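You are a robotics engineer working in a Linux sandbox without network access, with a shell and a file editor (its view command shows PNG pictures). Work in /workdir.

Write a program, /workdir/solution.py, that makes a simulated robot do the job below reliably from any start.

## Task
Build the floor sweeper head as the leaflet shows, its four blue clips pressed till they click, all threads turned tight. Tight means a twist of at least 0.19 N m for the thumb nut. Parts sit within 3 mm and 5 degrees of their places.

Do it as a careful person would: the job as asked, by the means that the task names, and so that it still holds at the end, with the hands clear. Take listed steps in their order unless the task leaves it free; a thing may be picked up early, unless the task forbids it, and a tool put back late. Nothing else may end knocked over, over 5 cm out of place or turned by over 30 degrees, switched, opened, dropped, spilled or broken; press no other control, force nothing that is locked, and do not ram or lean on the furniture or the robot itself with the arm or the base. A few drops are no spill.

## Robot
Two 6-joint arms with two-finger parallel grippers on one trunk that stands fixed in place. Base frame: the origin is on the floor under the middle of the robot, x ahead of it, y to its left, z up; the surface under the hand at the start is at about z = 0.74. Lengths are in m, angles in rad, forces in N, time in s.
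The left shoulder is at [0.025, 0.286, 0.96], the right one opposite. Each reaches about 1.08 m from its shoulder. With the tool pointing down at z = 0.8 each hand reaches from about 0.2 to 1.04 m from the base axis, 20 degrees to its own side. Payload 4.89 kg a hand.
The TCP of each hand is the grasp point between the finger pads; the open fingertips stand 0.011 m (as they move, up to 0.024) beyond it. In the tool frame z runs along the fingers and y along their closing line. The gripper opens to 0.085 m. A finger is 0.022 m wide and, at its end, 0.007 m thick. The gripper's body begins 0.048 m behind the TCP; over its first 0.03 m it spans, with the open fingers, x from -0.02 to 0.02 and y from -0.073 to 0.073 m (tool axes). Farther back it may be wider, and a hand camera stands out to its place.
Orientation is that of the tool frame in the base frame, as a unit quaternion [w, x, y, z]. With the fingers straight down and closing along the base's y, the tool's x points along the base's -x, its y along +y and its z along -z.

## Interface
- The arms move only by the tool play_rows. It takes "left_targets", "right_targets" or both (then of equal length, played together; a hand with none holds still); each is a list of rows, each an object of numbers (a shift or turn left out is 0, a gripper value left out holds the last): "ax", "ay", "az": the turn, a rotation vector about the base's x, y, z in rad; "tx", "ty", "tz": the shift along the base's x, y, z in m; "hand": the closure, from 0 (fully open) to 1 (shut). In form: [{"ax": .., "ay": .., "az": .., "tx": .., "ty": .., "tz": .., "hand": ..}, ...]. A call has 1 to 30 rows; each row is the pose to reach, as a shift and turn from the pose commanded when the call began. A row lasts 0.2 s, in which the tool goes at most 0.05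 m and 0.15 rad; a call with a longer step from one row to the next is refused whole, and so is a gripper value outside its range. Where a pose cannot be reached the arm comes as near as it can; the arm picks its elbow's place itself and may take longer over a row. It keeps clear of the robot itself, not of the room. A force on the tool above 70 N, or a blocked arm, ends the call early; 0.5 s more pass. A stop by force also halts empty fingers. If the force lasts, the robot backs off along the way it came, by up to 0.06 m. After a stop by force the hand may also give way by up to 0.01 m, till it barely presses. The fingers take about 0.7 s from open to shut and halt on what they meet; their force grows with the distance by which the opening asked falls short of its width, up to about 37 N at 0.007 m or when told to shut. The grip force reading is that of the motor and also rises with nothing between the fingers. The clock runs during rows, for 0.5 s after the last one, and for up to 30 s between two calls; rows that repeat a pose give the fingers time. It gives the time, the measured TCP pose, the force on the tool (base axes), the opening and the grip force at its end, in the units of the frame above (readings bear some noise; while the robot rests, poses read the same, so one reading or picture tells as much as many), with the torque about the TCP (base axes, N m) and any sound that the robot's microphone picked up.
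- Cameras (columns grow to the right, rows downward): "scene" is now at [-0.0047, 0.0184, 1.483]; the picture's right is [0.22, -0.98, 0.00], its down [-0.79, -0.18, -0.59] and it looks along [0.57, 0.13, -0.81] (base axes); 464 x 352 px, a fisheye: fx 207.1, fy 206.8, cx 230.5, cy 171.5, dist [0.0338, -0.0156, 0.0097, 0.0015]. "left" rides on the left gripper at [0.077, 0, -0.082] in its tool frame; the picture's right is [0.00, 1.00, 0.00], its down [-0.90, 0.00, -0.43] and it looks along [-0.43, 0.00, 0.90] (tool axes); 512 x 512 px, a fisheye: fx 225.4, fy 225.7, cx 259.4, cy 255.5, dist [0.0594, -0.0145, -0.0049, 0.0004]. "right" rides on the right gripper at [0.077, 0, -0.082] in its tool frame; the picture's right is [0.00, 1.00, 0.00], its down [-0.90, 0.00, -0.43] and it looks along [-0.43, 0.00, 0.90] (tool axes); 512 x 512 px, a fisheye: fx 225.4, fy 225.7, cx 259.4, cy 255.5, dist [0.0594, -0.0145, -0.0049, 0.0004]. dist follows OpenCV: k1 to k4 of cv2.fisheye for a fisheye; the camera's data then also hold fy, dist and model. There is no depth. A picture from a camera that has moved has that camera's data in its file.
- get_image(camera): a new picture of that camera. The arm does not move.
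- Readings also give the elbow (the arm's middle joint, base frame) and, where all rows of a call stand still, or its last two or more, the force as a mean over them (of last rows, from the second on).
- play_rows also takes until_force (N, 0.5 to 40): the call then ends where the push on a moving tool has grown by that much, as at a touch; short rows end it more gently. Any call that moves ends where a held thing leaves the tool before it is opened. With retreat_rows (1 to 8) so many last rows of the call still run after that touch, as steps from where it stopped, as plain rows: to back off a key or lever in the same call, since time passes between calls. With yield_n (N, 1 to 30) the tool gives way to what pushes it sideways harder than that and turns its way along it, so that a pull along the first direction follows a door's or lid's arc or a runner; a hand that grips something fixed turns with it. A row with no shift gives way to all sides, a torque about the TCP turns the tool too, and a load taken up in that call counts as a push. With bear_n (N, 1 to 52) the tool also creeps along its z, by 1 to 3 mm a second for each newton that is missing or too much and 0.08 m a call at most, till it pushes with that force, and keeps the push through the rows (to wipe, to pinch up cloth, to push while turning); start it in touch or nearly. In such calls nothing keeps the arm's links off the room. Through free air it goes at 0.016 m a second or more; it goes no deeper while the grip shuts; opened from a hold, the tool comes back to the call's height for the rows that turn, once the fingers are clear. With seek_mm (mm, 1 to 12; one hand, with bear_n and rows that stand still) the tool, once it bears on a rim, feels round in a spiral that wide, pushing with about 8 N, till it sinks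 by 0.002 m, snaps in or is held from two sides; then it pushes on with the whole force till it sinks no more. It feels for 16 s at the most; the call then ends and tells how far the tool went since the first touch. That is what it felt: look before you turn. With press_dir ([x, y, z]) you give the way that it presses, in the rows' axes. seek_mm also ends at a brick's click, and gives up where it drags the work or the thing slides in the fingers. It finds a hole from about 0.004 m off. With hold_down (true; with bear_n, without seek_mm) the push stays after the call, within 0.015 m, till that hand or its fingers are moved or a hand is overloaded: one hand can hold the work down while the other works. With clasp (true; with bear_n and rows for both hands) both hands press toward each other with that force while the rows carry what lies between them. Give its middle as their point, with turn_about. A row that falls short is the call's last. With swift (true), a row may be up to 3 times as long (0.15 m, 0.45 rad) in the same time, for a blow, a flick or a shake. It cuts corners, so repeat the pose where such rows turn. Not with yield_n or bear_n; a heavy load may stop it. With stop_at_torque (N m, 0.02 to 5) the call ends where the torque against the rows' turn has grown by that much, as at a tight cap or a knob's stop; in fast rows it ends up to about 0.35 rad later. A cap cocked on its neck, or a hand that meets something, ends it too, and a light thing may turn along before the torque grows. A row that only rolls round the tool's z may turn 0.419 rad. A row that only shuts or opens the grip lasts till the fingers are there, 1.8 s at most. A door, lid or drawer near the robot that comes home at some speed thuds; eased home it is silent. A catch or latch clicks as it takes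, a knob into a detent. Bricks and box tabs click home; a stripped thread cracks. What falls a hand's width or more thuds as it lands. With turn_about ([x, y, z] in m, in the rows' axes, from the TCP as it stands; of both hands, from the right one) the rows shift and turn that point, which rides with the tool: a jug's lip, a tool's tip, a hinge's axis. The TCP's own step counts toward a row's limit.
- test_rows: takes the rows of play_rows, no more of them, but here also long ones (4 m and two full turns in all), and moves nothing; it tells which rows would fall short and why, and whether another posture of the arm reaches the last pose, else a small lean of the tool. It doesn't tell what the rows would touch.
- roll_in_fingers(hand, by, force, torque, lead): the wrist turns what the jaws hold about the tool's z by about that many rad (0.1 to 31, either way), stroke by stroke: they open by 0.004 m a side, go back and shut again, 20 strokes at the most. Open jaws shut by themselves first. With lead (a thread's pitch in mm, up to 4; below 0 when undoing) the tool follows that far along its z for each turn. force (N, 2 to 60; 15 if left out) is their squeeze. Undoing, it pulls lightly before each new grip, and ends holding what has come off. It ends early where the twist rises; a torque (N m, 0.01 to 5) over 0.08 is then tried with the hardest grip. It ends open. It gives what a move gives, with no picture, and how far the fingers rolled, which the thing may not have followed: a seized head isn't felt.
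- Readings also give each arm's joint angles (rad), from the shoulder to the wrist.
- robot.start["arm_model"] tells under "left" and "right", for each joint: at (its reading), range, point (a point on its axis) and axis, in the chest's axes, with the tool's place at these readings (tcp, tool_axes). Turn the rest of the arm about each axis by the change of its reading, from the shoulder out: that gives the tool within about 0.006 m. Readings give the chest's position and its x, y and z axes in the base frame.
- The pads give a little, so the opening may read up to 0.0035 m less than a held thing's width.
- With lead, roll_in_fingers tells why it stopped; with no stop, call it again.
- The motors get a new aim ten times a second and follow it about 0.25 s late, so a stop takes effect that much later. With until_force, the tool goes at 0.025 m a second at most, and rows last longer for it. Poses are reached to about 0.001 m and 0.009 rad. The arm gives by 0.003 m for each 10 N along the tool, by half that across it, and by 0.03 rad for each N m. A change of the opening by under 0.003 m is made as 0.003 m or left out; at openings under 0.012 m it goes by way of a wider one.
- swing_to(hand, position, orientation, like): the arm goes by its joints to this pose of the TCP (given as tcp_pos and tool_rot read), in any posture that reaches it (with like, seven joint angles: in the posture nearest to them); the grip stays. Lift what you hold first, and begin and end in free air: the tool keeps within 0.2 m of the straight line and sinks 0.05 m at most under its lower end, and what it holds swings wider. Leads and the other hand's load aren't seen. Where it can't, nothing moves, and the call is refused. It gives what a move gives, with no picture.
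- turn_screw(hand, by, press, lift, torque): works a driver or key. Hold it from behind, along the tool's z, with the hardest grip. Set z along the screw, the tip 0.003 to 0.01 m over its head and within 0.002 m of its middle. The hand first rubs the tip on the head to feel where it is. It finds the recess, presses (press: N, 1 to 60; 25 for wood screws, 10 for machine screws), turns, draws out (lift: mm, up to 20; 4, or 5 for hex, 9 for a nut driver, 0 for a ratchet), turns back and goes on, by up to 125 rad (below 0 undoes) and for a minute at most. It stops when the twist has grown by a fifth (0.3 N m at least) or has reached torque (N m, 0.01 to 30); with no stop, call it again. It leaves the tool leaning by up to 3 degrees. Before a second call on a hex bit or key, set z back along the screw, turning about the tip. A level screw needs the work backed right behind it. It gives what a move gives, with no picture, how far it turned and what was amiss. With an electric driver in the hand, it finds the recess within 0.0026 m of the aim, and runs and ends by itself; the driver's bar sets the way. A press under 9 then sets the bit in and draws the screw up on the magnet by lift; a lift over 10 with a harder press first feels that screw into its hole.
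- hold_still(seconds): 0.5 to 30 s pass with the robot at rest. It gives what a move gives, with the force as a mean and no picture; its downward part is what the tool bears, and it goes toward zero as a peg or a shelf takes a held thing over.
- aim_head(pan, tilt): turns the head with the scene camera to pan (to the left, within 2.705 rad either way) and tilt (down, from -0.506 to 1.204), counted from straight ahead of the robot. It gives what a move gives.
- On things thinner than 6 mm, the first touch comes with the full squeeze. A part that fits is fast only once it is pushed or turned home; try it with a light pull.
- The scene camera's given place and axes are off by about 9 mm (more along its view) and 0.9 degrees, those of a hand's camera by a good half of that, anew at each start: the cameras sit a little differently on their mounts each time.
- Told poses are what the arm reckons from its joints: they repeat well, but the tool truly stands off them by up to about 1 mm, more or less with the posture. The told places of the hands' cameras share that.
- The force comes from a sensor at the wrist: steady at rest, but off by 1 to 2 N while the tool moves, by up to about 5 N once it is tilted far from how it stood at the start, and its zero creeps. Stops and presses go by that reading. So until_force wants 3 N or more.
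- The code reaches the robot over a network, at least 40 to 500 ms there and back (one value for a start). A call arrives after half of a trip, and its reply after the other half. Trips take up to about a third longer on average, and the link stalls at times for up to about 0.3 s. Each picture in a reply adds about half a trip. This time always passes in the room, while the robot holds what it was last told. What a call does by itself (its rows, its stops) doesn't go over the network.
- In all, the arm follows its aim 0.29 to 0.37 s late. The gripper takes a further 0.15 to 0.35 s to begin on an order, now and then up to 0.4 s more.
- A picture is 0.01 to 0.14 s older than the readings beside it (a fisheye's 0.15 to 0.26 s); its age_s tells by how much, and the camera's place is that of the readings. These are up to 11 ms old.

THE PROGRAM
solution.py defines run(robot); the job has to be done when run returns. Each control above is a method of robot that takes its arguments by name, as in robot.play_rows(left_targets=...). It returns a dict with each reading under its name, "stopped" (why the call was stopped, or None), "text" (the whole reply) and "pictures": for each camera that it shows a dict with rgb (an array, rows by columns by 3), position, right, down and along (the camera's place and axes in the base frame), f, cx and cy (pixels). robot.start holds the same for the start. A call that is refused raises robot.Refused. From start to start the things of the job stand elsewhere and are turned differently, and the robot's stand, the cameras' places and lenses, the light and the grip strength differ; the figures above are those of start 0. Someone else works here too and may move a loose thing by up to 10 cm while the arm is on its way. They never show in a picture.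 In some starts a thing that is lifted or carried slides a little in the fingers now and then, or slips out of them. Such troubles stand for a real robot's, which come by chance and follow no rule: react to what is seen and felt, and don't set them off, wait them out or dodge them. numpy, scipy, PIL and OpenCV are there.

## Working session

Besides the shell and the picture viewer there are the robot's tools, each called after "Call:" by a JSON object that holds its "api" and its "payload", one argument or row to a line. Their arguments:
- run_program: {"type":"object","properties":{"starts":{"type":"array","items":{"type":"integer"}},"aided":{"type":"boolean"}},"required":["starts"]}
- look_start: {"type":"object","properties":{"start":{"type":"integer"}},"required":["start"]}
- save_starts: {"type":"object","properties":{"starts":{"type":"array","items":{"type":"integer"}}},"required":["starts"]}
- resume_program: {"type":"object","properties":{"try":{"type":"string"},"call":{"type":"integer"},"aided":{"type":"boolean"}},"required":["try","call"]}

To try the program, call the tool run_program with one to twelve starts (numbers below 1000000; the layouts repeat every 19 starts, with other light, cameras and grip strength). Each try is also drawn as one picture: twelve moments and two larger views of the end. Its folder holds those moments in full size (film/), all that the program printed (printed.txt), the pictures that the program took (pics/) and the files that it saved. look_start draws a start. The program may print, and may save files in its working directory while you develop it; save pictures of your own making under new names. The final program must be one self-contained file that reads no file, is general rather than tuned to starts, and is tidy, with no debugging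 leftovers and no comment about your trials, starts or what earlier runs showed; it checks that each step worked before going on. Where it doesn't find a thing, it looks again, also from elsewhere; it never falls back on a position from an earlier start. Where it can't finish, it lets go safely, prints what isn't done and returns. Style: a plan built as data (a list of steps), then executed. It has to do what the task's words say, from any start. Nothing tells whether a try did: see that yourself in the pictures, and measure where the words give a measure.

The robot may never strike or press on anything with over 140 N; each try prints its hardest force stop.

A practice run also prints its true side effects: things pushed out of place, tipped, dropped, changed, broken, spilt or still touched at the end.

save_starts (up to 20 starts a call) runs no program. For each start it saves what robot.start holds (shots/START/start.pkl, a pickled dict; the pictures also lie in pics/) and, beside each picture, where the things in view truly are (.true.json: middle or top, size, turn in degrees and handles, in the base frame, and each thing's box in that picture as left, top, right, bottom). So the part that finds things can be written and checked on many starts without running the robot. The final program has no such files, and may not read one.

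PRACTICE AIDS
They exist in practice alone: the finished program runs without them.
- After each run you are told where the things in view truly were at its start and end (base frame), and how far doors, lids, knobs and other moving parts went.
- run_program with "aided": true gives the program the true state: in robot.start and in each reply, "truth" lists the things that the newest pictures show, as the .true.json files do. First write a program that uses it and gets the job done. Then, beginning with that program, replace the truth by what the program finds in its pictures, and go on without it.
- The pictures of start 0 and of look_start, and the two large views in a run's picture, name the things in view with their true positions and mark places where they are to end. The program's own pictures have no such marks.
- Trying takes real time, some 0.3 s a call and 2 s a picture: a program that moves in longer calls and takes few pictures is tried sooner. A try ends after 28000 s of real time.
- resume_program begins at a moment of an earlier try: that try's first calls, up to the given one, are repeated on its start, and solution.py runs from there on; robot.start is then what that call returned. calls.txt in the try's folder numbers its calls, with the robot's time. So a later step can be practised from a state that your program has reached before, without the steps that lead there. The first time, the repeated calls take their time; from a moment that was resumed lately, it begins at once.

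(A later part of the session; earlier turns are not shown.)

```bash
cd /workdir && cat src/60_plan.py src/65_steps.py
```

```text
# ---------------------------------------------------------------- what stands on the bench, and how to grip it

class Bench:
    """The board, the chassis, the parts fitted to it (by step) and the loose ones, as far as they are known."""

    def __init__(self, board):
        self.board, self.chassis = board, Thing(BASE, board)
        self.fitted, self.loose = {}, []
        self.inspected = None  # the arm and the thing that it has just looked at
        self.doubts = []  # tool poses at which a grip has failed

    def things(self, *without):
        return [thing for thing in (self.chassis, *self.fitted.values(), *self.loose) if thing not in without]

    def solids(self, *without):
        fixtures = [(shape, self.board) for shape in (TABLE, BOARD, HOLDERS, LEAFLET)]
        return fixtures + [thing.solid for thing in self.things(*without)]

    def missing(self, kind):
        return kind.number - sum(thing.kind is kind for thing in self.things())

    def strays(self):
        """The loose things that lie on the chassis."""
        return [thing for thing in self.loose
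                if np.abs(place(inverse(self.chassis.pose), thing.middle)[:2]).max() < 0.1]

    def seat(self, step, yaw=0.0, height=0.0):
        return self.chassis.pose @ pose(np.array(step.seat) * MM + Z * height, Z * yaw)

    def correct(self, chassis):
        """Takes the chassis, with all that is fitted to it, to stand level at this pose."""
        change = pose(chassis[:3, 3], heading(chassis) * Z) @ inverse(self.chassis.pose)
        for thing in (self.chassis, *self.fitted.values()):
            thing.pose = change @ thing.pose

    @property
    def free_height(self):
        """The height above which nothing stands but the leaflet."""
        return highest([thing.solid for thing in self.things()]) + 13 * MM


@dataclass(eq=False)
class Grasp:
    """The tool's pose in the frame of a kind of part, the width between the fingers, and what speaks against it."""
    kind: Kind
    tool: np.ndarray
    width: float
    cost: float

    @property
    def opening(self):
        return max(self.width + 4 * MM, 12 * MM)

    def own_room(self):
        return self.room(np.eye(4), [(self.kind.shape, np.eye(4))])

    def room(self, T, solids):
        """The clearance of the slightly opened gripper when it takes this grasp of a part at T."""
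        return clearance([(gripper(self.opening), T @ self.tool)], solids, 5 * MM)


@functools.lru_cache(maxsize=None)
def grasps(kind):
    """Every way of gripping the kind at its sites, from all round the closing line and at a few depths."""
    found = []
    for rank, (line, point, width) in enumerate(kind.sites):
        line, point, width = np.array(line, float), np.array(point) * MM, width * MM
        first = -Z if abs(line @ Z) < 0.5 else X
        for angle, side, back in itertools.product(np.arange(0, 360, 10) * DEG, (1, -1), (0, 2, 4, 6)):
            along = Rotation.from_rotvec(line * angle).apply(first)
            axes = np.column_stack([np.cross(side * line, along), side * line, along])
            tool = pose(point - along * (tip_reach(width) + (back - 2.5) * MM), axes)
            found.append(Grasp(kind, tool, width, 0.1 * rank + back))
    return found


def slant(T):
    """The angle between the tool's fingers and straight down."""
    return np.pi - tilt(T)


def fitting_grasps(kind, steepest=1 * DEG):
    """The grasps from above that can put the kind on its seat."""
    return [grasp for grasp in grasps(kind) if slant(grasp.tool) < steepest and grasp.own_room > MM]


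def crowding(gap):
    """What it costs to have so little clearance."""
    return np.interp(gap / MM, (0.0, 0.5, 1.5, 3.0, 5.0), (np.inf, 6.0, 1.5, 0.5, 0.0))


def strain(arm, *poses):
    """What it costs the arm to take these poses, and others a hand's breadth above them."""
    joints = [arm.linkage.joints(shifted(T, Z * rise)) for T in poses for rise in (0, 0.1)]
    if any(j is None for j in joints):
        return np.inf
    return max(0.3 * abs(j[5]) + 2 * max(0.0, 0.7 - j[2]) + max(0.0, abs(j[4] - np.pi / 2) - 0.6) for j in joints)


# ---------------------------------------------------------------- choosing the next move

DETOUR = 6.0


@dataclass
class Move:
    """An arm takes a thing by a grasp. It may hand it to the other arm, which takes a second grasp of it at a
    meeting pose. Then the thing goes on its seat, turned by yaw, or else to a place on the board."""
    cost: float
    arm: Arm
    thing: Thing
    grasp: Grasp
    yaw: float = 0.0
    place: np.ndarray = None
    second: Grasp = None
    meeting: np.ndarray = None


def cheapest(moves):
    return min((move for move in moves if move and np.isfinite(move.cost)), key=lambda move: move.cost, default=None)


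def takings(bench, arms, thing, choices, solids):
    """The moves by which an arm can take the thing where it lies with one of these grasps, the cheapest first."""
    moves = []
    for grasp in choices:
        T = thing.pose @ grasp.tool
        if slant(T) > 56 * DEG or abs(T[2, 1]) > 0.3 or grasp.own_room < MM:
            continue
        extras = [strain(arm, T) - 1.5 * arm.side * (T[1, 3] - bench.board[1, 3]) - 2 * (bench.inspected == (arm, thing))
                  for arm in arms]
        if np.isfinite(min(extras)):
            doubt = sum(np.abs(between(T, failed) / np.repeat((4 * MM, 15 * DEG), 3)).max() < 1 for failed in bench.doubts)
            cost = grasp.cost + crowding(grasp.room(thing.pose, solids)) + 4 * doubt
            moves += [Move(cost + extra, arm, thing, grasp) for arm, extra in zip(arms, extras)]
    return sorted((move for move in moves if np.isfinite(move.cost)), key=lambda move: move.cost)


def seating(bench, arm, grasp, step, solids):
    """The cost and the yaw of the best way round in which the arm can seat a part that it holds by this grasp."""
    options = [(np.inf, 0.0)]
    for yaw in np.arange(step.ways) * 2 * np.pi / step.ways:
        target = bench.seat(step, yaw, (step.drop + step.proud) * MM)
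        cost = strain(arm, target @ grasp.tool) + 6 * slant(grasp.tool)
        if np.isfinite(cost):
            options.append((cost + crowding(grasp.room(target, solids)), yaw))
    return min(options)


def direct_move(bench, arms, thing, step, solids):
    """The best way of taking the thing straight to its seat."""
    best = None
    for steepest in (1 * DEG, 31 * DEG):
        for move in takings(bench, arms, thing, fitting_grasps(thing.kind, steepest), solids):
            if best is None or move.cost < best.cost:
                more, yaw = seating(bench, move.arm, move.grasp, step, solids)
                best = cheapest([best, replace(move, cost=move.cost + more, yaw=yaw)])
        if best:
            break
    return best


def meeting(giver, first, second):
    """The cost and the part's pose at which the two hands best hold it by these grasps, each from its own side."""
    across, centre = unit(first.tool[:3, 2] - second.tool[:3, 2]), (first.tool[:3, 3] + second.tool[:3, 3]) / 2
    options = [(np.inf, None)]
    for yaw in np.array([0, -20, 20, -40, 40]) * DEG:
        line = -giver.side * np.array([-np.sin(yaw), np.cos(yaw), 0])
        lined_up = Rotation.align_vectors([line], [across])[0]
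        for spin, x in itertools.product(np.arange(0, 360, 15) * DEG, (0.48, 0.6)):
            turn = (Rotation.from_rotvec(line * spin) * lined_up).as_matrix()
            T = pose(np.array([x, 0.0, 1.02]) - turn @ centre, turn)
            giving, taking = T @ first.tool, T @ second.tool
            steepest = max(slant(giving), slant(taking))
            if steepest < 95 * DEG:
                cost = strain(giver, giving, backed(giving, 0.1)) + steepest
                if np.isfinite(cost):
                    options.append((cost + strain(giver.partner, taking, backed(taking, 0.1)), T))
    return min(options, key=lambda option: option[0])


def handover_move(bench, arms, thing, step, solids):
    """The best way of getting a long thing that lies on its side or head to its seat, by way of the other hand."""
    if thing.kind.shape.radius < 50 * MM or tilt(thing.pose) < 45 * DEG:
        return None
    seats = {(arm, grasp): seating(bench, arm.partner, grasp, step, solids)
             for arm in arms for grasp in fitting_grasps(thing.kind) if grasp.cost < 2}
    pairs = []
    for move in takings(bench, arms, thing, grasps(thing.kind), solids):
        lean = 3 * slant(thing.pose @ move.grasp.tool)
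        pairs += [replace(move, cost=DETOUR + move.cost + lean + second.cost + cost, second=second, yaw=yaw)
                  for (arm, second), (cost, yaw) in seats.items() if arm is move.arm and np.isfinite(cost)]
    found = []
    for move in sorted(pairs, key=lambda move: move.cost)[:400]:
        apart = clearance(*([(gripper(grasp.opening + 8 * MM), grasp.tool)] for grasp in (move.grasp, move.second)))
        if apart > 10 * MM and len(found) < 8:
            cost, T = meeting(move.arm, move.grasp, move.second)
            found += [replace(move, cost=move.cost + cost / 2, meeting=T)] * bool(np.isfinite(cost))
    return cheapest(found)


def resting_poses(grasp):
    """The rests in which a part held by this grasp can be set down, the most upright first."""
    rests = [resting(grasp.kind, rest) @ pose(turn=half * Z) for rest in grasp.kind.rests for half in (0, np.pi)]
    level = [T for T in rests if slant(T @ grasp.tool) < 52 * DEG and abs((T @ grasp.tool)[2, 1]) < 0.05]
    return sorted(level, key=tilt)


def free_place(bench, arm, grasp, rest, solids):
    """A pose on the board, with room all round, at which the arm can set a part down in this rest."""
    shape = grasp.kind.shape
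    spots = level_grid((-0.08, 0.19), (-0.39, 0.4), 0.0, 0.03).reshape(-1, 3)
    points = place(bench.board, spots + 3 * MM * Z)
    free = np.min([solid.distance(place(inverse(T), points)) for solid, T in solids[2:]], 0)
    merit = np.minimum(free, shape.radius + 0.05) - 0.06 * norm(spots - (-0.03, 0.15 * arm.side, 0))
    for spot in spots[np.argsort(-merit)[:30]]:
        turned = [pose(spot, Z * yaw) @ rest for yaw in np.arange(0, 360, 30) * DEG]
        on_board = [bench.board @ T for T in turned if BOARD.distance(place(T, shape.corners) * (1, 1, 0) - 5 * MM * Z).max() < -4 * MM]
        costs = [strain(arm, T @ grasp.tool) for T in on_board]
        for T in (on_board[i] for i in np.argsort(costs) if np.isfinite(costs[i])):
            if clearance([(shape, T)], solids[2:]) > 12 * MM and grasp.room(T, solids[2:]) > 4 * MM and grasp.room(T, solids[:2]) > MM:
                return T
    return None


def side_move(bench, arms, thing, solids):
    """The best way of setting the thing down at a free place, as nearly upright as one grasp can get it."""
    options = []
    for move in takings(bench, arms, thing, grasps(thing.kind), solids):
        for rest in resting_poses(move.grasp)[:1]:
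            floor = crowding(move.grasp.room(rest, [(TABLE, pose(-TABLE_Z * Z))]) - 0.5 * MM)
            lean = max(slant(T @ move.grasp.tool) for T in (thing.pose, rest))
            options += [(round(tilt(rest)), DETOUR + move.cost + floor + lean, move, rest)] * bool(np.isfinite(floor))
    for _, cost, move, rest in sorted(options, key=lambda option: option[:2])[:10]:
        spot = free_place(bench, move.arm, move.grasp, rest, solids)
        if spot is not None:
            return replace(move, cost=cost, place=spot)
    return None


def own_move(bench, arms, thing, step, solids):
    """The best move of the thing itself: to its seat, by one hand or two, or else to a better place and rest."""
    move = direct_move(bench, arms, thing, step, solids) or handover_move(bench, arms, thing, step, solids)
    if move is None or move.cost > DETOUR + 2 and move.second is None:
        aside = side_move(bench, arms, thing, solids)
        onward = aside and direct_move(bench, arms, Thing(thing.kind, aside.place), step, solids)
        move = cheapest([move, aside and replace(aside, cost=aside.cost + (onward.cost if onward else DETOUR))])
    return move


def clearing_move(bench, arms, thing, step):
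    """The best way of taking a loose neighbour away that hampers the thing."""
    gaps = {other: clearance([thing.solid], [other.solid], 0.05) for other in bench.loose if other is not thing}
    moves = []
    for other in sorted((other for other in gaps if gaps[other] < 0.045), key=gaps.get)[:3]:
        aside = side_move(bench, arms, other, bench.solids(other))
        if aside:
            onward = own_move(bench, arms, thing, step, bench.solids(thing, other))
            moves.append(replace(aside, cost=aside.cost + (onward.cost if onward else 5 * DETOUR + gaps[other] / MM)))
    return cheapest(moves)


def next_move(bench, arms, step):
    """The best move toward doing the step; what lies on the chassis comes first."""
    strays = bench.strays()
    things = [thing for thing in strays or bench.loose if thing.kind is step.kind]
    if strays and not things:
        return cheapest(side_move(bench, arms, thing, bench.solids(thing)) for thing in strays)
    move = cheapest(direct_move(bench, arms, thing, step, bench.solids(thing)) for thing in things)
    if move is None or move.cost > DETOUR + 2:
        move = cheapest(own_move(bench, arms, thing, step, bench.solids(thing)) for thing in things)
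    if move is None or move.cost > DETOUR + 2:
        move = cheapest([move] + [clearing_move(bench, arms, thing, step) for thing in things])
    return move


# ---------------------------------------------------------------- the plan

@dataclass(eq=False)
class Step:
    """One part to be fitted. All in mm: seat is its place in the chassis's frame; entry is how far above the seat it
    first meets what takes it, drop how far above the seat it is let go, and proud how far above the seat it comes
    to rest before its finish. It fits in so many ways round, and it may cover what was fitted before."""
    kind: Kind
    seat: tuple
    entry: float
    drop: float = 0.0
    proud: float = 0.0
    finish: str = None
    ways: int = 2
    covers: bool = False

    def __str__(self):
        return f"{self.kind.name} at x {self.seat[0]:g}, y {self.seat[1]:g} mm on the chassis"


CORNERS = [(x, y) for y in (80, -80) for x in (27.25, -27.25)]
PLAN = ([Step(BEARING_BLOCK, (x, y, 4), entry=10) for x, y in CORNERS]
        + [Step(BRUSH_ROLLER, (x, 0, 1.4), entry=14) for x in (27.25, -27.25)]
        + [Step(BEARING_CLIP, (x, y, 23.3), entry=7, proud=1.2, finish="click") for x, y in CORNERS]
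        + [Step(ROLLER_COMB, (x, 0, 4), entry=10, drop=6.5) for x in (53.3, -53.3)]
        + [Step(DUST_BOX, (x, 0, 4), entry=9) for x in (78.85, -78.85)]
        + [Step(SWEEPER_HOOD, (0, 0, 4.3), entry=78, covers=True), Step(POLE_BRACKET, (0, 0, 61.5), entry=21)]
        + [Step(THUMB_NUT, (0, y, 69.7), entry=13, proud=6.3, finish="screw", ways=8) for y in (55, -55)])

CLICK_FORCES = (28, 36)  # N
TIGHT = 0.28  # N m
MOST_TROUBLES, MOST_MOVES = 8, 24  # for each step
```

```bash
cd /workdir && cat src/70_job.py src/90_run.py
```

```text
# ---------------------------------------------------------------- getting about, and looking round

class Scout:
    """The two arms over the bench: how they travel and what they see there."""

    def __init__(self, robot):
        readings = dict(robot.start)
        self.arms = left, right = [Arm(robot, readings, name) for name in ("left", "right")]
        left.partner, right.partner = right, left
        self.bench = None
        self.shifts = itertools.cycle((0.04, -0.03, 0.0))

    def above(self, arm, T, gap=None):
        """The tool pose T, raised till the hand and what it holds are clear of everything on the bench."""
        free = self.bench.free_height if self.bench else BENCH_Z + 0.12
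        return shifted(T, Z * max(0.0, free - lowest(arm.solids(T, gap))))

    def travel(self, arm, T, gap=None):
        """Takes the hand to T over everything on the bench, and round the leaflet and the other hand."""
        obstacles = arm.partner.solids(arm.partner.pose) + ([(LEAFLET, self.bench.board)] if self.bench else [])
        least = 0.6 * min(clearance(arm.solids(P), obstacles) for P in (arm.aim, T)) - MM
        raised = functools.partial(self.above, arm)
        for pull in (0 * X, -0.08 * X, 0.12 * arm.side * Y, -0.16 * X):
            stops = [arm.aim] + [shifted(raised(P), pull) for P in (arm.aim, T) if pull.any()] + [T]
            legs = [arm.route(A, B, raised) for A, B in itertools.pairwise(stops)]
            if all(legs) and all(clearance(arm.solids(P), obstacles) >= least for leg in legs for P in leg):
                return arm.follow(sum(legs, []), gap)
        raise Trouble(f"there is no free way for the {arm.name} hand")

    def park(self, arm):
        spot = upright_tool((0.42, 0.5 * arm.side, 1.0))
        if norm(arm.aim[:3, 3] - spot[:3, 3]) > 0.02:
            self.travel(arm, spot)

    def go(self, arm, T, gap=None):
        self.park(arm.partner)
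        self.travel(arm, T, gap)

    def lookout(self, arm, point, yaws, rise=0.0):
        """A tool pose over the point, at the first of these yaws that the arm can take, or as near as it can get."""
        toward = unit((arm.base - point) * (1, 1, 0))
        for back, yaw in itertools.product(np.arange(0, 0.4, 0.02), yaws):
            T = shifted(self.above(arm, upright_tool(point + back * toward, yaw), FULL_GAP), Z * rise)
            if arm.reaches(T) and clearance(arm.solids(T, FULL_GAP), [(LEAFLET, self.bench.board)]) > 10 * MM:
                return T
        raise Trouble(f"the {arm.name} hand cannot look there")

    def view_from(self, arm, T):
        self.go(arm, T, FULL_GAP)
        return arm.look()

    def views_of(self, arm, point, yaw):
        """Pictures of a place from two sides, the last with the tool over it at this yaw."""
        aside = np.copysign(80 * DEG, -np.sin(yaw))
        return [self.view_from(arm, self.lookout(arm, point, yaws)) for yaws in ((yaw + aside, yaw - aside), (yaw, 0.0))]

    def sweep(self, arm, shift=0.0):
        """Pictures of the arm's half of the table."""
        board = self.bench.board
        spots = ((0.16, 0.06), (0.16, 0.24), (0.14, 0.42), (0.02, 0.44), (0.02, 0.28), (0.02, 0.14))
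        points = [place(board, (x - 2 * max(shift, 0), (y + shift) * arm.side, 0)) for x, y in spots]
        return [self.view_from(arm, self.lookout(arm, point, [heading(board)], 0.06)) for point in points]

    def spot_chassis(self):
        """Roughly where the chassis is."""
        for arm, x, y in zip(itertools.cycle(self.arms), (0.62, 0.66, 0.72, 0.52, 0.6), (0.1, -0.05, 0.2, -0.2, 0.35)):
            fit = find_chassis(self.view_from(arm, upright_tool((x, y, 1.0))))
            if fit.support > 0.3:
                return np.r_[fit.pose[:2, 3], BENCH_Z]
        raise Trouble("the chassis is not to be seen")

    def calibrate(self, arm, centre):
        """Learns from the chassis how the hand's camera sits and tints; gives the chassis's pose."""
        ahead = unit((centre - arm.base) * (1, 1, 0))
        for height in (0.14, 0.17, 0.2):
            spot, bearing = centre - 0.03 * ahead + height * Z, np.arctan2(ahead[1], ahead[0])
            poses = [upright_tool(spot, bearing + yaw * DEG, pitch * DEG)
                     for yaw, pitch in ((0, 0), (-95, 0), (-40, 30), (40, 30), (95, 0))]
            views = [self.view_from(arm, T) for T in poses if arm.reaches(T)]
            mount, chassis, support = calibration(views) if len(views) > 2 else (None, None, 0.0)
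            if support > 0.3:
                arm.mount, arm.white = mount, table_white(views, chassis)
                return chassis
        raise Trouble(f"the {arm.name} camera does not make out the chassis")

    def get_bearings(self):
        """Finds the chassis, calibrates the cameras on it, and finds the loose parts."""
        centre, views = self.spot_chassis(), []
        for arm in self.arms:
            chassis = self.calibrate(arm, centre)
            self.bench = Bench(nudged(chassis, between(chassis, self.bench.board) / 2) if self.bench else chassis)
            views += self.sweep(arm)
        self.survey(views)

    def survey(self, views):
        """Finds all loose parts anew: first those that lie flat, then any that lie on something."""
        bench = self.bench
        bench.loose, bench.inspected = [], None
        search = Search(views, bench.board, bench.things())
        x, y, _ = bench.board[:3, 3]
        for (levels, least), kind in itertools.product(((FLAT_LEVELS, 0.3), (ALL_LEVELS, 0.15)), LARGEST_FIRST):
            if bench.missing(kind):
                bench.loose += search.find(kind, bench.missing(kind), (x - 0.3, x + 0.33), (y - 0.62, y + 0.62), levels, least)
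        TRACE("found", [(t.kind.name.split()[-1], show(t.middle), round(tilt(t.pose) / DEG)) for t in bench.loose])

    def measure(self, views, thing, shift=(1.5 * MM, 1.5 * MM, MM)):
        """Fits a thing that should be where it is thought to be; tells also how much of it is in sight."""
        shape, others = thing.kind.shape, self.bench.solids(thing)[3:]
        fit = fit_edges(views, shape, thing.pose, firmness(shift, 3 * DEG), others, (4, 3, 2, 1.5, 1.5))
        TRACE("measure", thing.kind.name, show(between(thing.pose, fit.pose)), round(fit.support, 2), fit.count)
        KEEP("measure", views[-1], [(thing.kind, fit.pose)])
        return fit, fit.count / (1 + sum(len(visible_edges(view, shape, thing.pose)) for view in views))

    def review(self, views):
        """Strikes off the fitted parts that have left their seats."""
        for step, thing in list(self.bench.fitted.items()):
            fit, share = self.measure(views, thing)
            moved = fit.support < 0.2 or fit.support > 0.35 and not Thing(thing.kind, fit.pose).fills(thing.pose)
            if moved and share > 0.6 and not step.finish:
                print(f"The {step} has left its seat.")
                del self.bench.fitted[step]

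    def look_again(self):
        """Takes stock of the whole bench, from other places than the last time."""
        views, shift = [], next(self.shifts)
        for arm in self.arms:
            near = self.views_of(arm, self.bench.chassis.middle, -arm.side * 80 * DEG)
            views += near + self.sweep(arm, shift)
        self.review(near)
        self.survey(views)

    def inspect(self, arm, thing, yaw=0.0):
        """Looks at a loose thing closely and corrects its pose; it may have been moved, or be gone."""
        bench, spot = self.bench, thing.middle
        views = self.views_of(arm, spot, yaw)
        search = Search(views, bench.board, bench.things(thing))
        level = lowest([thing.solid]) - bench.board[2, 3]
        levels = FLAT_LEVELS + (level,) * bool(level > 2.5 * MM)
        bench.inspected = arm, thing
        for reach, levels, least in ((0.02, levels, 0.25), (0.12, FLAT_LEVELS, 0.3), (0.12, ALL_LEVELS, 0.2)):
            span = np.array([-1, 1]) * (reach + thing.kind.shape.radius)
            for found in search.find(thing.kind, 1, spot[0] + span, spot[1] + span, levels, least):
                TRACE("inspect", thing.kind.name, reach, len(levels), "moved", show(found.middle - spot), "tilt", round(tilt(found.pose) / DEG), LOG[-1][1:3], LOG[-1][4])
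                thing.pose = found.pose
                if norm(found.middle - spot) > 25 * MM:
                    bench.inspected = None
                return
            fit = thing in bench.strays() and self.measure(views, thing, 3 * MM)[0]
            if fit and fit.support > 0.35:
                thing.pose = fit.pose
                return
        KEEP("gone", views[0], [(thing.kind, thing.pose)]); KEEP("gone2", views[1], [(thing.kind, thing.pose)])
        bench.loose.remove(thing)
        raise Trouble(f"a {thing.kind.name} is no longer where it was")

    def sight_chassis(self, view, others=()):
        """Corrects the pose of the chassis, which has some play in its stops, if enough of it shows."""
        bench = self.bench
        others = bench.solids(bench.chassis)[4:] + list(others)
        prior = firmness((1.5 * MM, 1.5 * MM, 0.4 * MM), (0.1 * DEG, 0.1 * DEG, 0.3 * DEG))
        fit = fit_edges([view], CHASSIS, bench.chassis.pose, prior, others, (3, 2, 1.5, 1.5), bench.board)
        TRACE("   chassis", show(between(bench.board, fit.pose)), round(fit.support, 2), fit.count)
        if fit.support > 0.3 and fit.count > 150:
            bench.correct(fit.pose)

    def sight(self, arm, slide):
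        """Corrects the pose of the held part, which may have slid so far, and the chassis's; tells whether it could."""
        view, tool, shape = arm.look(), arm.pose, arm.held.kind.shape
        pads, start = place(tool, 20 * MM * Z), arm.carried.pose
        sure = np.array([(shape.radius / 0.05) ** 2, 0.3, 0.3]) * MM
        down = np.abs(tool[2, :3]) * (1, 0, 1)

        def fit_from(T, reaches):
            axes, lever = tool[:3, :3], T[:3, 3] - pads
            spread = np.block([[axes, np.cross(axes.T, lever).T], [np.zeros((3, 3)), axes]])
            play = np.linalg.inv(firmness(sure + slide * down, (0.3 * DEG, slide / (50 * MM), 0.3 * DEG)))
            return fit_edges([view], shape, T, np.linalg.inv(spread @ play @ spread.T), (), reaches)

        fit = fit_from(start, (8, 5, 3, 2, 1.5, 1.5))
        if fit.support < 0.33:
            starts = [pose(pads - sink * MM * Z, tool[:3, 1] * angle * DEG) @ pose(-pads) @ start
                      for sink in (0, 4, 8, 12) for angle in range(-30, 31, 6)]
            rough = max((fit_from(T, (4, 2)) for T in starts), key=lambda fit: fit.evidence)
            fit = max(fit, fit_from(rough.pose, (3, 2, 1.5, 1.5)), key=lambda fit: fit.evidence)
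        TRACE("sight", show(between(arm.held.pose, inverse(tool) @ fit.pose)), round(fit.support, 2), fit.count)
        KEEP("sight", view, [(arm.held.kind, fit.pose)], tool=tool, gap=arm.gap)
        if fit.support > 0.2:
            arm.held.pose = inverse(tool) @ fit.pose
            if norm(tool[:3, 3] - self.bench.chassis.middle) < 0.17:
                self.sight_chassis(view, [(shape, fit.pose)])
        return fit.support > 0.2


# ---------------------------------------------------------------- doing the job

class Job(Scout):
    """Carries out a plan, step by step."""

    def pick(self, arm, thing, grasp):
        bench, T = self.bench, thing.pose @ grasp.tool
        spare = min(grasp.room(thing.pose, bench.solids(thing)[2:]), grasp.own_room + 3 * MM)
        gap = grasp.opening + np.clip(spare - 1.5 * MM, 0, 3.5 * MM) * (1 if grasp.width < 5 * MM else 2)
        up = unit(Z - T[2, 1] * T[:3, 1])
        near = shifted(T, 35 * MM * up)
        bench.doubts.append(T)
        bench.inspected = None
        self.go(arm, self.above(arm, near, gap), gap)
        if up[2] < 0.999 and arm.feel(near) or arm.feel(T) and norm(between(arm.pose, T)[:3]) > 1.5 * MM:
            raise Trouble(f"the fingers met something on the way to a {thing.kind.name}")
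        arm.take(thing, grasp)
        stray = thing in bench.strays()
        bench.loose.remove(thing)
        if stray and arm.feel(near, 6.0):
            bench.loose.append(arm.release())
            raise Trouble(f"the {thing.kind.name} does not come loose")
        bench.doubts.pop()

    def let_go(self, arm):
        """Leaves the held part where it is and rises; gives the part."""
        thing = arm.release()
        self.bench.loose.append(thing)
        arm.move(self.above(arm, arm.aim))
        return thing

    def set_down(self, arm, spot):
        self.go(arm, self.above(arm, spot @ inverse(arm.held.pose)))
        self.sight(arm, 4 * MM)
        arm.feel(shifted(spot, -6 * MM * Z) @ inverse(arm.held.pose))
        self.let_go(arm)

    def hand_over(self, giver, meeting, grasp):
        taker = giver.partner
        self.go(giver, meeting @ inverse(giver.held.pose))
        if not self.sight(giver, 4 * MM):
            raise Trouble(f"the {giver.held.kind.name} is not in the fingers as it was")
        thing = giver.carried
        self.travel(taker, backed(thing.pose @ grasp.tool, 0.1), grasp.opening + 8 * MM)
        taker.move(backed(thing.pose @ grasp.tool, 0.035))
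        view = taker.look()
        fit = fit_edges([view], thing.kind.shape, thing.pose, firmness(1.5 * MM, DEG), giver.solids(giver.pose)[:1])
        TRACE("handover", show(between(thing.pose, fit.pose)), round(fit.support, 2), fit.count)
        KEEP("handover", view, [(thing.kind, fit.pose)])
        if fit.support > 0.3:
            thing.pose = fit.pose
        taker.move(backed(thing.pose @ grasp.tool, 0.025))
        if taker.feel(thing.pose @ grasp.tool):
            raise Trouble(f"the {taker.name} hand met something on the way to the {thing.kind.name}")
        taker.take(thing, grasp)
        giver.release()
        giver.move(backed(giver.aim, 0.1))

    def seat(self, arm, step, yaw):
        """Brings the held part down on its seat."""
        name, goal = step.kind.name, (step.drop + step.proud) * MM
        hover, enough = (step.entry + 4) * MM, goal + min(2.5 * MM, (step.entry * MM - goal) / 2)

        def tool_at(height):
            return self.bench.seat(step, yaw, height) @ inverse(arm.held.pose)

        def too_high():
            TRACE("   height", show(between(self.bench.seat(step, yaw), arm.carried.pose)), arm.readings[arm.name + "_force"])
            return arm.carried.pose[2, 3] > self.bench.seat(step, yaw, enough)[2, 3]

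        self.go(arm, self.above(arm, tool_at(hover)))
        if not self.sight(arm, 4 * MM):
            raise Trouble(f"the {name} is not in the fingers as it was")
        for _ in range(2):
            if arm.feel(tool_at(hover)):
                raise Trouble(f"the {name} met something above its seat")
            arm.settle()
            self.sight(arm, 1.5 * MM)
            arm.play([tool_at(hover - MM)])
            if not arm.feel(tool_at(goal if step.drop else goal - 3 * MM), 5.0) or not too_high():
                return
            arm.press(9, rows=2, seek_mm=3)
            if not too_high():
                return
        raise Trouble(f"the {name} does not go into its seat")

    def confirm(self, arm, thing, seat):
        """Makes sure that the part that has just been let go is where it should be."""
        thing.pose = seat
        arm.grip(FULL_GAP)
        view = arm.look()
        fit, _ = self.measure([view], thing)
        if fit.support < 0.35 or not Thing(thing.kind, fit.pose).fills(seat):
            self.inspect(arm, thing, tool_yaw(arm.aim))
            if not thing.fills(seat):
                raise Trouble(f"the {thing.kind.name} does not sit in its place")

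    def click(self, arm, step, clip, _):
        """Presses on a clip with the shut fingertips till it snaps."""
        T = upright_tool(np.r_[clip.middle[:2], highest([clip.solid]) + tip_reach(0.0)], tool_yaw(arm.aim))
        arm.move(self.above(arm, T, 0.0), 0.0)
        arm.move(shifted(T, 8 * MM * Z))
        arm.feel(shifted(T, -4 * MM * Z))
        for force in CLICK_FORCES:
            if "snap" not in arm.sounds:
                arm.press(force)
                TRACE("pressed", force, show(between(T, arm.pose)), arm.sounds)
        arm.move(self.above(arm, arm.aim))
        if "snap" not in arm.sounds:
            raise Trouble("the clip did not click")

    def screw(self, arm, step, nut, axis):
        """Runs a nut down its stud till it is tight; one that binds on the way is taken off again."""
        bench, width, yaw, turned = self.bench, 25.6 * MM, tool_yaw(arm.aim), 0.0

        def reach_for(base):
            T = upright_tool((*axis[:2], base + 3 * MM + tip_reach(width)), yaw)
            self.go(arm, self.above(arm, T), width + 10 * MM)
            if arm.feel(T):
                raise Trouble("the fingers met something on the way to the nut")

        for _ in range(3):
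            reach_for(nut.pose[2, 3])
            stopped, limit = "", turned + 2 * np.pi * (nut.pose[2, 3] - bench.seat(step)[2, 3] + 2 * MM) / MM
            while not stopped and turned < limit:
                more, stopped = arm.roll(min(25.0, limit - turned + 0.2), TIGHT)
                turned += more
                TRACE("rolled", round(turned, 1), stopped, show(arm.pose))
            arm.move(self.above(arm, arm.aim), FULL_GAP)
            nut.pose = shifted(nut.pose, Z * max(-turned / (2 * np.pi) * MM, bench.seat(step)[2, 3] - nut.pose[2, 3]))
            nut.pose = self.measure([arm.look()], nut, (0.2 * MM, 0.2 * MM, 4 * MM))[0].pose
            if "torque asked for" in stopped:
                if nut.fills(bench.seat(step)):
                    return
                break
        reach_for(nut.pose[2, 3])
        arm.roll(-min(31.0, turned + 3), 2 * TIGHT)
        raise Trouble("the nut did not run down tight")

    def advance(self, step):
        """Makes the next move toward the step: a close look, the moving of a part, or the fitting itself."""
        bench = self.bench
        move = next_move(bench, self.arms, step)
        if move is None:
            raise Trouble(f"no {step.kind.name} is to be had")
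        arm, thing = move.arm, move.thing
        if bench.inspected != (arm, thing):
            return self.inspect(arm, thing, tool_yaw(thing.pose @ move.grasp.tool))
        TRACE("move", arm.name, thing.kind.name, "cost", round(move.cost, 1), "grasp", move.grasp.width, move.grasp.cost, round(slant(thing.pose @ move.grasp.tool) / DEG), "at", show(thing.pose), "aside" * (move.place is not None), "handover" * bool(move.second))
        if step.covers and move.place is None and not self.reviewed:
            self.reviewed, bench.inspected = True, None
            return self.review(self.views_of(arm, bench.chassis.middle, -arm.side * 80 * DEG))
        self.pick(arm, thing, move.grasp)
        if move.place is not None:
            return self.set_down(arm, move.place)
        if move.second:
            self.hand_over(arm, move.meeting, move.second)
            arm = arm.partner
        arm.sounds = ""
        self.seat(arm, step, move.yaw)
        thing = self.let_go(arm)
        axis = thing.middle
        self.confirm(arm, thing, bench.seat(step, move.yaw, step.proud * MM))
        if step.finish:
            getattr(self, step.finish)(arm, step, thing, axis)
        bench.loose.remove(thing)
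        bench.fitted[step] = Thing(step.kind, bench.seat(step, move.yaw))
        bench.doubts.clear()
        self.reviewed = False

    def free_hands(self):
        """Gets both hands empty and clear of the bench; gives the parts that slipped out, where they may lie."""
        lost = []
        for arm in sorted(self.arms, key=lambda arm: bool(arm.held)):
            if arm.held and not arm.spans(arm.grasp.width):
                thing = arm.release()
                thing.pose = pose((*thing.middle[:2], self.bench.board[2, 3]), heading(thing.pose) * Z)
                lost.append((arm, thing))
                self.bench.loose.append(thing)
            elif not arm.held and arm.gap < FULL_GAP - 5 * MM:
                arm.release()
            if clearance(arm.solids(arm.pose), arm.partner.solids(arm.partner.pose), 0.05) < 0.05 and not arm.held:
                arm.feel(backed(arm.aim, 0.1), 10.0)
            raised = self.above(arm, shifted(arm.aim, 5 * MM * Z))
            if arm.feel(raised, 10.0) and arm.held:
                self.let_go(arm)
            arm.settle()
        for arm in self.arms:
            if arm.held:
                rests = resting_poses(arm.grasp)
                spots = (free_place(self.bench, arm, arm.grasp, rest, self.bench.solids()) for rest in rests)
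                self.set_down(arm, next((spot for spot in spots if spot is not None), self.origin))
        return lost

    def recover(self, step, thorough):
        for arm, thing in self.free_hands():
            self.inspect(arm, thing)
        if thorough or self.bench.missing(step.kind):
            self.look_again()

    def carry_out(self, plan):
        """Works at the first step of the plan that is not done, till all are."""
        moves, troubles, shaken = collections.Counter(), collections.Counter(), False
        while step := next((step for step in plan if step not in self.bench.fitted), None):
            if moves[step] == MOST_MOVES or troubles[step] == MOST_TROUBLES:
                raise Trouble(f"the {step} could not be fitted")
            moves[step] += 1
            try:
                if shaken:
                    self.recover(step, troubles[step] % 2 == 0)
                else:
                    CHECKPOINT(self, plan.index(step), moves[step])
                    self.advance(step)
                shaken = False
            except Trouble as trouble:
                print(f"{step}: {trouble}.")
                troubles[step] += 1
                shaken = True


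def run(robot):
    job = Job(robot)
    try:
        job.get_bearings()
        job.carry_out(PLAN)
    except Trouble as trouble:
        print(f"Giving up: {trouble}.")
    finally:
        job.withdraw()
    undone = [step for step in PLAN if not job.bench or step not in job.bench.fitted]
    for step in undone:
        print(f"Not done: {step}.")
    if not undone:
        print("The sweeper head is built.")
```

```bash
cd /workdir && cat src/95_dev.py t_find.py t_plan.py meas.py keep.py log.sh
```

```text
import pickle as _pickle, json as _json, os as _os, time as _time
np.set_printoptions(suppress=True, linewidth=200, legacy="1.25")
_KINDS = {k.name: k for k in LARGEST_FIRST + [BASE]}
_kept = []


def show(v):
    v = np.asarray(v)
    if v.shape == (4, 4):
        v = between(np.eye(4), v)
    return " ".join(f"{x:.2f}" for x in v * np.array([1000, 1000, 1000, 57.3, 57.3, 57.3])[:len(v)])


def TRACE(*a):
    print(f"[{_Counter.n}]", *a, flush=True)


def TRACE_CALL(arm, reply):
    extra = {k: v for k, v in reply.items() if k not in _Counter.usual and v and not k.endswith("mean force") and "joints allow" not in k and not k.startswith("stopped")}
    if reply["stopped"] and "as much as was asked" not in reply["stopped"] or extra:
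        TRACE("   reply:", reply["stopped"], extra)


def KEEP(tag, view, items, **more):
    _kept.append(dict(tag=tag, call=_Counter.n, picture=view.picture, pose=view.pose, white=view.white, items=[(k.name, T) for k, T in items], **more))
    _pickle.dump(_kept[-1], open(f"keep_{_Counter.n:03d}_{tag}.pkl", "wb"))


class _Counter:
    n = 0
    usual = set()

    def __init__(self, robot, start):
        self._robot, self.start, self.Refused = robot, start, robot.Refused

    def __getattr__(self, name):
        def call(**kw):
            reply = getattr(self._robot, name)(**kw)
            _Counter.n += 1
            if "pictures" in reply and name == "get_image":
                pass
            open("replies.txt", "a").write(f"--- {_Counter.n} {name} { {k: v for k, v in kw.items() if 'targets' not in k} }\n{reply['text']}\n")
            return reply
        return call


def _dump(job, index):
    things = lambda ts: [(t.kind.name, t.pose) for t in ts]
    state = dict(index=index, calls=_Counter.n, start={k: v for k, v in job.robot.start.items() if k not in ("pictures", "truth")},
                 readings={k: v for k, v in job.arms[0].readings.items() if k not in ("pictures", "truth")},
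                 arms=[(a.mount, a.white, a.aim) for a in job.arms], chassis=job.bench.chassis.pose,
                 fitted=things(job.bench.fitted), loose=things(job.bench.loose))
    _pickle.dump(state, open(f"state_{index:02d}.pkl", "wb"))
    TRACE(f"== state {index} at call {_Counter.n}, t {job.arms[0].readings['t']}, cpu {_time.process_time():.0f}")


def _begin(robot):
    config = _json.load(open("/workdir/dev.json"))
    resumed = robot.start.get("t", 1) > 0
    state = _pickle.load(open(config["state"], "rb")) if resumed else None
    proxy = _Counter(robot, state["start"] if resumed else robot.start)
    _Counter.usual = set(proxy.start) | {"truth", "pictures"}
    job = Job(proxy)
    if resumed:
        _Counter.n = state["calls"]
        job.arms[0].readings.update(state["readings"])
        for arm, (arm.mount, arm.white, arm.aim) in zip(job.arms, state["arms"]):
            pass
        job.bench = Bench(state["chassis"])
        job.bench.fitted, job.bench.loose = ([Thing(_KINDS[n], T) for n, T in state[key]] for key in ("fitted", "loose"))
    return job, state["index"] if resumed else None, config


def run(robot):
    job, index, config = _begin(robot)
    if index is None:
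        job.views = []
        job.find_base()
        job.survey(job.views)
        TRACE("found", [(t.kind.name.split()[-1], show(t.middle)) for t in job.bench.loose])
        index = 0
        _dump(job, 0)
    if config.get("script"):
        return exec(open(config["script"]).read(), {**globals(), "job": job, "robot": job.robot})
    for i in range(index, config.get("stop", len(PLAN))):
        job.fit(PLAN[i])
        _dump(job, i + 1)
from v4 import *
import tools
NAME={'hood':'sweeper hood'}
def compare(things,T):
    for th in things:
        c=[t for t in T if t['name']==NAME.get(th.kind.name,th.kind.name)]
        cs=place(th.pose,th.kind.shape.corners); mid=th.middle
        t=min(c,key=lambda t:norm(mid-t['centre'])) if c else None
        tilt=np.degrees(np.arccos(th.pose[2,2])); log=[l for l in LOG if l[3] is th.pose][0]
        if t is None: print('  ??',th.kind.name,mid.round(3),round(tilt),log[1:3]); continue
        dy=(np.degrees(heading(th.pose))-t['yaw']-90+90)%180-90
        e=(mid-t['centre'])*1000
        bad=norm(e)>2.5 or (abs(tilt-t['tilt'])>4 and th.kind is not BRUSH_ROLLER) or (abs(dy)>3 and th.kind is not THUMB_NUT and t['tilt']<20)
        margin=[l for l in log[2] if l[2]!=log[2][0][2]]
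        if th.kind is THUMB_NUT and norm(e)>20: print('    nut not in truth',log[1],log[4]); continue
        if bad or VERB or log[1]*log[4]<0.3 or (margin and margin[0][0]>0.8*log[2][0][0]): print('  !!' if bad else '    ',th.kind.name,e.round(1),'yaw',round(dy,1),'tilt',round(tilt),t['tilt'],log[1],log[4],log[2][:3])
VERB=len(sys.argv)==2
if __name__=='__main__':
  for s in map(int,sys.argv[1:]):
    d,C,V=prepared(s); t0=time.time(); LOG.clear()
    S=Search(V,C,[Thing(BASE,C)]); things=[]; ts=[]
    for K in LARGEST_FIRST:
        t=time.time(); f=S.find(K,K.number,C[0,3]+np.array([-0.26,0.33]),C[1,3]+np.array([-0.58,0.6])); things+=f; ts.append(round(time.time()-t,1))
        if len(f)<K.number: print('  MISSING',K.name,[l[1:3] for l in LOG if l[0]==K.name])
    print(s,round(time.time()-t0,1),ts,'rejected',[(l[0][-5:],l[1],l[4]) for l in LOG if not any(l[3] is th.pose for th in things)])
    compare(things,truths(d))
    pickle.dump([(t.kind.name,t.pose) for t in things],open(f'tmp/things{s}.pkl','wb'))
from t_find import *
def TRACE_CALL(*a): pass
class FakeRobot: pass
def fake_arms(s):
    r=FakeRobot(); r.start=tools.load(s); rd=dict(r.start)
    return [Arm(r,rd,n) for n in ('left','right')]
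kinds={k.name:k for k in LARGEST_FIRST}
def bench_of(s):
    d=pk(f'tmp/sv{s}.pkl'); b=Bench(d['C']); b.loose=[Thing(kinds[n],T) for n,T in pk(f'tmp/things{s}.pkl')]; return b
if __name__=='__main__':
  for s in map(int,sys.argv[1:]):
    b=bench_of(s); arms=fake_arms(s); out=[]; t0=time.time()
    for step in PLAN:
        opts=[(direct_move(b,arms,t,step),t) for t in b.loose if t.kind is step.kind]
        good=[o for o in opts if o[0]]
        m,t=min(good,key=lambda o:o[0].cost) if good else opts[0]
        if m: out.append(f"{step.kind.name.split()[-1]} {m.arm.name[0]} {m.cost:.1f} w{m.grasp.width*1000:.0f} g{m.grasp.cost:.1f} r{room(m.grasp,t.pose,b.solids())*1000:.1f}/{room(m.grasp,shifted(m.target,Z*step.drop*MM),b.solids(t))*1000:.1f}"+(f" SLANT{slant(m.grasp.tool)/DEG:.0f}" if slant(m.grasp.tool)>0.1 else ""))
        else: out.append(f"{step.kind.name} NONE tilt {np.arccos(t.pose[2,2])/DEG:.0f}")
        b.loose.remove(t); b.fitted.append(Thing(step.kind,b.chassis.pose@pose(np.array(step.seat)*MM)))
    print(s,round(time.time()-t0,1),' | '.join(out))
import glob
for _f in sorted(glob.glob('/workdir/src/[1-8]*.py')): exec(compile(open(_f).read(),_f,'exec'))
from tools import pk, save, grid
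np.set_printoptions(suppress=True,linewidth=200,legacy="1.25")
import pickle
def overlay(view,items,target,w,n=500,gamma=0.7,others=()):
    d=unit(np.asarray(target)-view.eye)
    u=np.cross(d,Z)
    if norm(u)<0.25: u=-view.pose[:3,0]+d*(view.pose[:3,0]@d)
    u=unit(u);v=np.cross(d,u);D=norm(np.asarray(target)-view.eye)
    a=(np.arange(n)-n/2)*w/n;A,B=np.meshgrid(a,a)
    uv=view.project(np.asarray(target)+A[...,None]*u+B[...,None]*v).astype(np.float32)
    im=cv2.remap(view.rgb,uv[...,0],uv[...,1],cv2.INTER_CUBIC)
    im=(255*(np.clip(im,0,255)/255)**gamma).astype(np.uint8)
    for k,(sh,T) in enumerate(items):
        P=place(T,sh.points[visible_edges(view,sh,T,list(others)+[it for j,it in enumerate(items) if j!=k])])-view.eye
        q=np.stack([P@u,P@v],1)/(P@d)[:,None]*D*n/w+n/2
        for x,y in q[(P@d)>0]:
            if 0<=x<n and 0<=y<n: cv2.circle(im,(int(x*16),int(y*16)),14,[(255,0,255),(255,255,0),(0,255,255)][k%3],-1,cv2.LINE_AA,4)
    return im
def edge_report(views,Ts,shape,reach=1.5,sym=(1,1,0),minn=10):
    """per symmetric straight edge: triangulated offsets"""
    G={}
    for view,T in zip(views,Ts):
        idx=visible_edges(view,shape,T)
        px,nr,sl=edge_normals(view,place(T,shape.points[idx]),shape.along[idx]@T[:3,:3].T)
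        off,st=nearest_edges(view,px,nr,reach); sl=sl@T[:3,:3]
        for i,o,s,g in zip(idx,off,st,sl):
            ax=np.abs(shape.along[i]).argmax()
            if abs(shape.along[i][ax])<0.999 or shape.smooth[i]: continue
            p=shape.points[i]; sg=np.where(np.array(sym)&(p<0),-1,1); k=[j for j in range(3) if j!=ax]
            G.setdefault(('xyz'[ax],)+tuple(np.round((p*sg)[k]*1000,2)),[]).append([*(g*sg)[k]/1000,o,s])
    for key in sorted(G):
        a=np.array(G[key]); w0=a[:,3]**2/(a[:,3]**2+100); w=w0
        if w0.sum()<minn: continue
        for _ in range(6):
            H=(a[:,:2].T*w)@a[:,:2]+np.eye(2)*0.5; s=np.linalg.solve(H,(a[:,:2].T*w)@a[:,2]); r=a[:,2]-a[:,:2]@s; w=w0/(1+(r/0.4)**2)**2
        sd=np.sqrt(np.diag(np.linalg.inv(H)))
        print('%s (%6.2f,%6.2f) -> (%6.2f,%6.2f) sd %.2f %.2f n %4d in %.2f'%(*key,key[1]+s[0],key[2]+s[1],*sd,w0.sum(),w.sum()/w0.sum()))
def handeye(V,fits,T0,M0=np.eye(4),scale=False):
    rel=[inverse(v.pose)@f.pose for v,f in zip(V,fits)]
    def res(x):
        M=M0@pose(x[:3],x[3:6]); T=nudged(T0,x[6:12]); out=[]
        for v,r in zip(V,rel):
            r=r.copy(); r[:3,3]*=1+x[12]
            out.append(between(T,v.told@M@r)*[1000,1000,1000,200,200,200])
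        return np.r_[np.concatenate(out),x[12]*(0.01 if scale else 1e5)]
    s=least_squares(res,np.zeros(13),loss='soft_l1',f_scale=0.5)
    x=s.x
    return M0@pose(x[:3],x[3:6]),nudged(T0,x[6:12]),x[12],s.fun[:-1].reshape(-1,6)
def show(T): return np.round(between(np.eye(4),T)*[1000,1000,1000,57.3,57.3,57.3],2)
from meas import *
import sys,time,os
def TRACE(*a): pass
def TRACE_CALL(*a): pass
def KEEP(*a,**k): pass
KINDS={k.name:k for k in LARGEST_FIRST+[BASE]}
def rundir(r): return sorted(glob.glob(f'runs/{r}*'))[-1]
def kept(path):
    k=pk(path); v=View(k['picture'],white=k['white']); v.pose=k['pose']
    if 'tool' in k: v.blockers=[(gripper(k['gap']+2*MM,whole=False),k['tool'])]
    k['view']=v; k['solids']=[(KINDS[n].shape,T) for n,T in k['items']]
    return k
if __name__=='__main__':
    d=rundir(sys.argv[1]); ims=[]
    for c in sys.argv[3:]:
        k=kept(glob.glob(f'{d}/keep_{int(c):03d}_*.pkl')[0]); sh,T=k['solids'][0]
        ims.append(overlay(k['view'],k['solids'],place(T,sh.middle),float(sys.argv[2]),500 if len(sys.argv)<10 else 380))
    save('tmp/a.png',grid(ims,3 if len(sys.argv)<10 else 4))
#!/bin/bash
# log.sh RUN [from] [to]
d=$(ls -d runs/$1* | tail -1); grep -v "reply: None {\"\(left\|right\) joints allow[^}]*\]}$" $d/printed.txt | grep -v "as much as was asked; the commanded.*as far along as the tool got\"}$" | sed -n "${2:-1},${3:-400}p" | cut -c1-${W:-260}
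```

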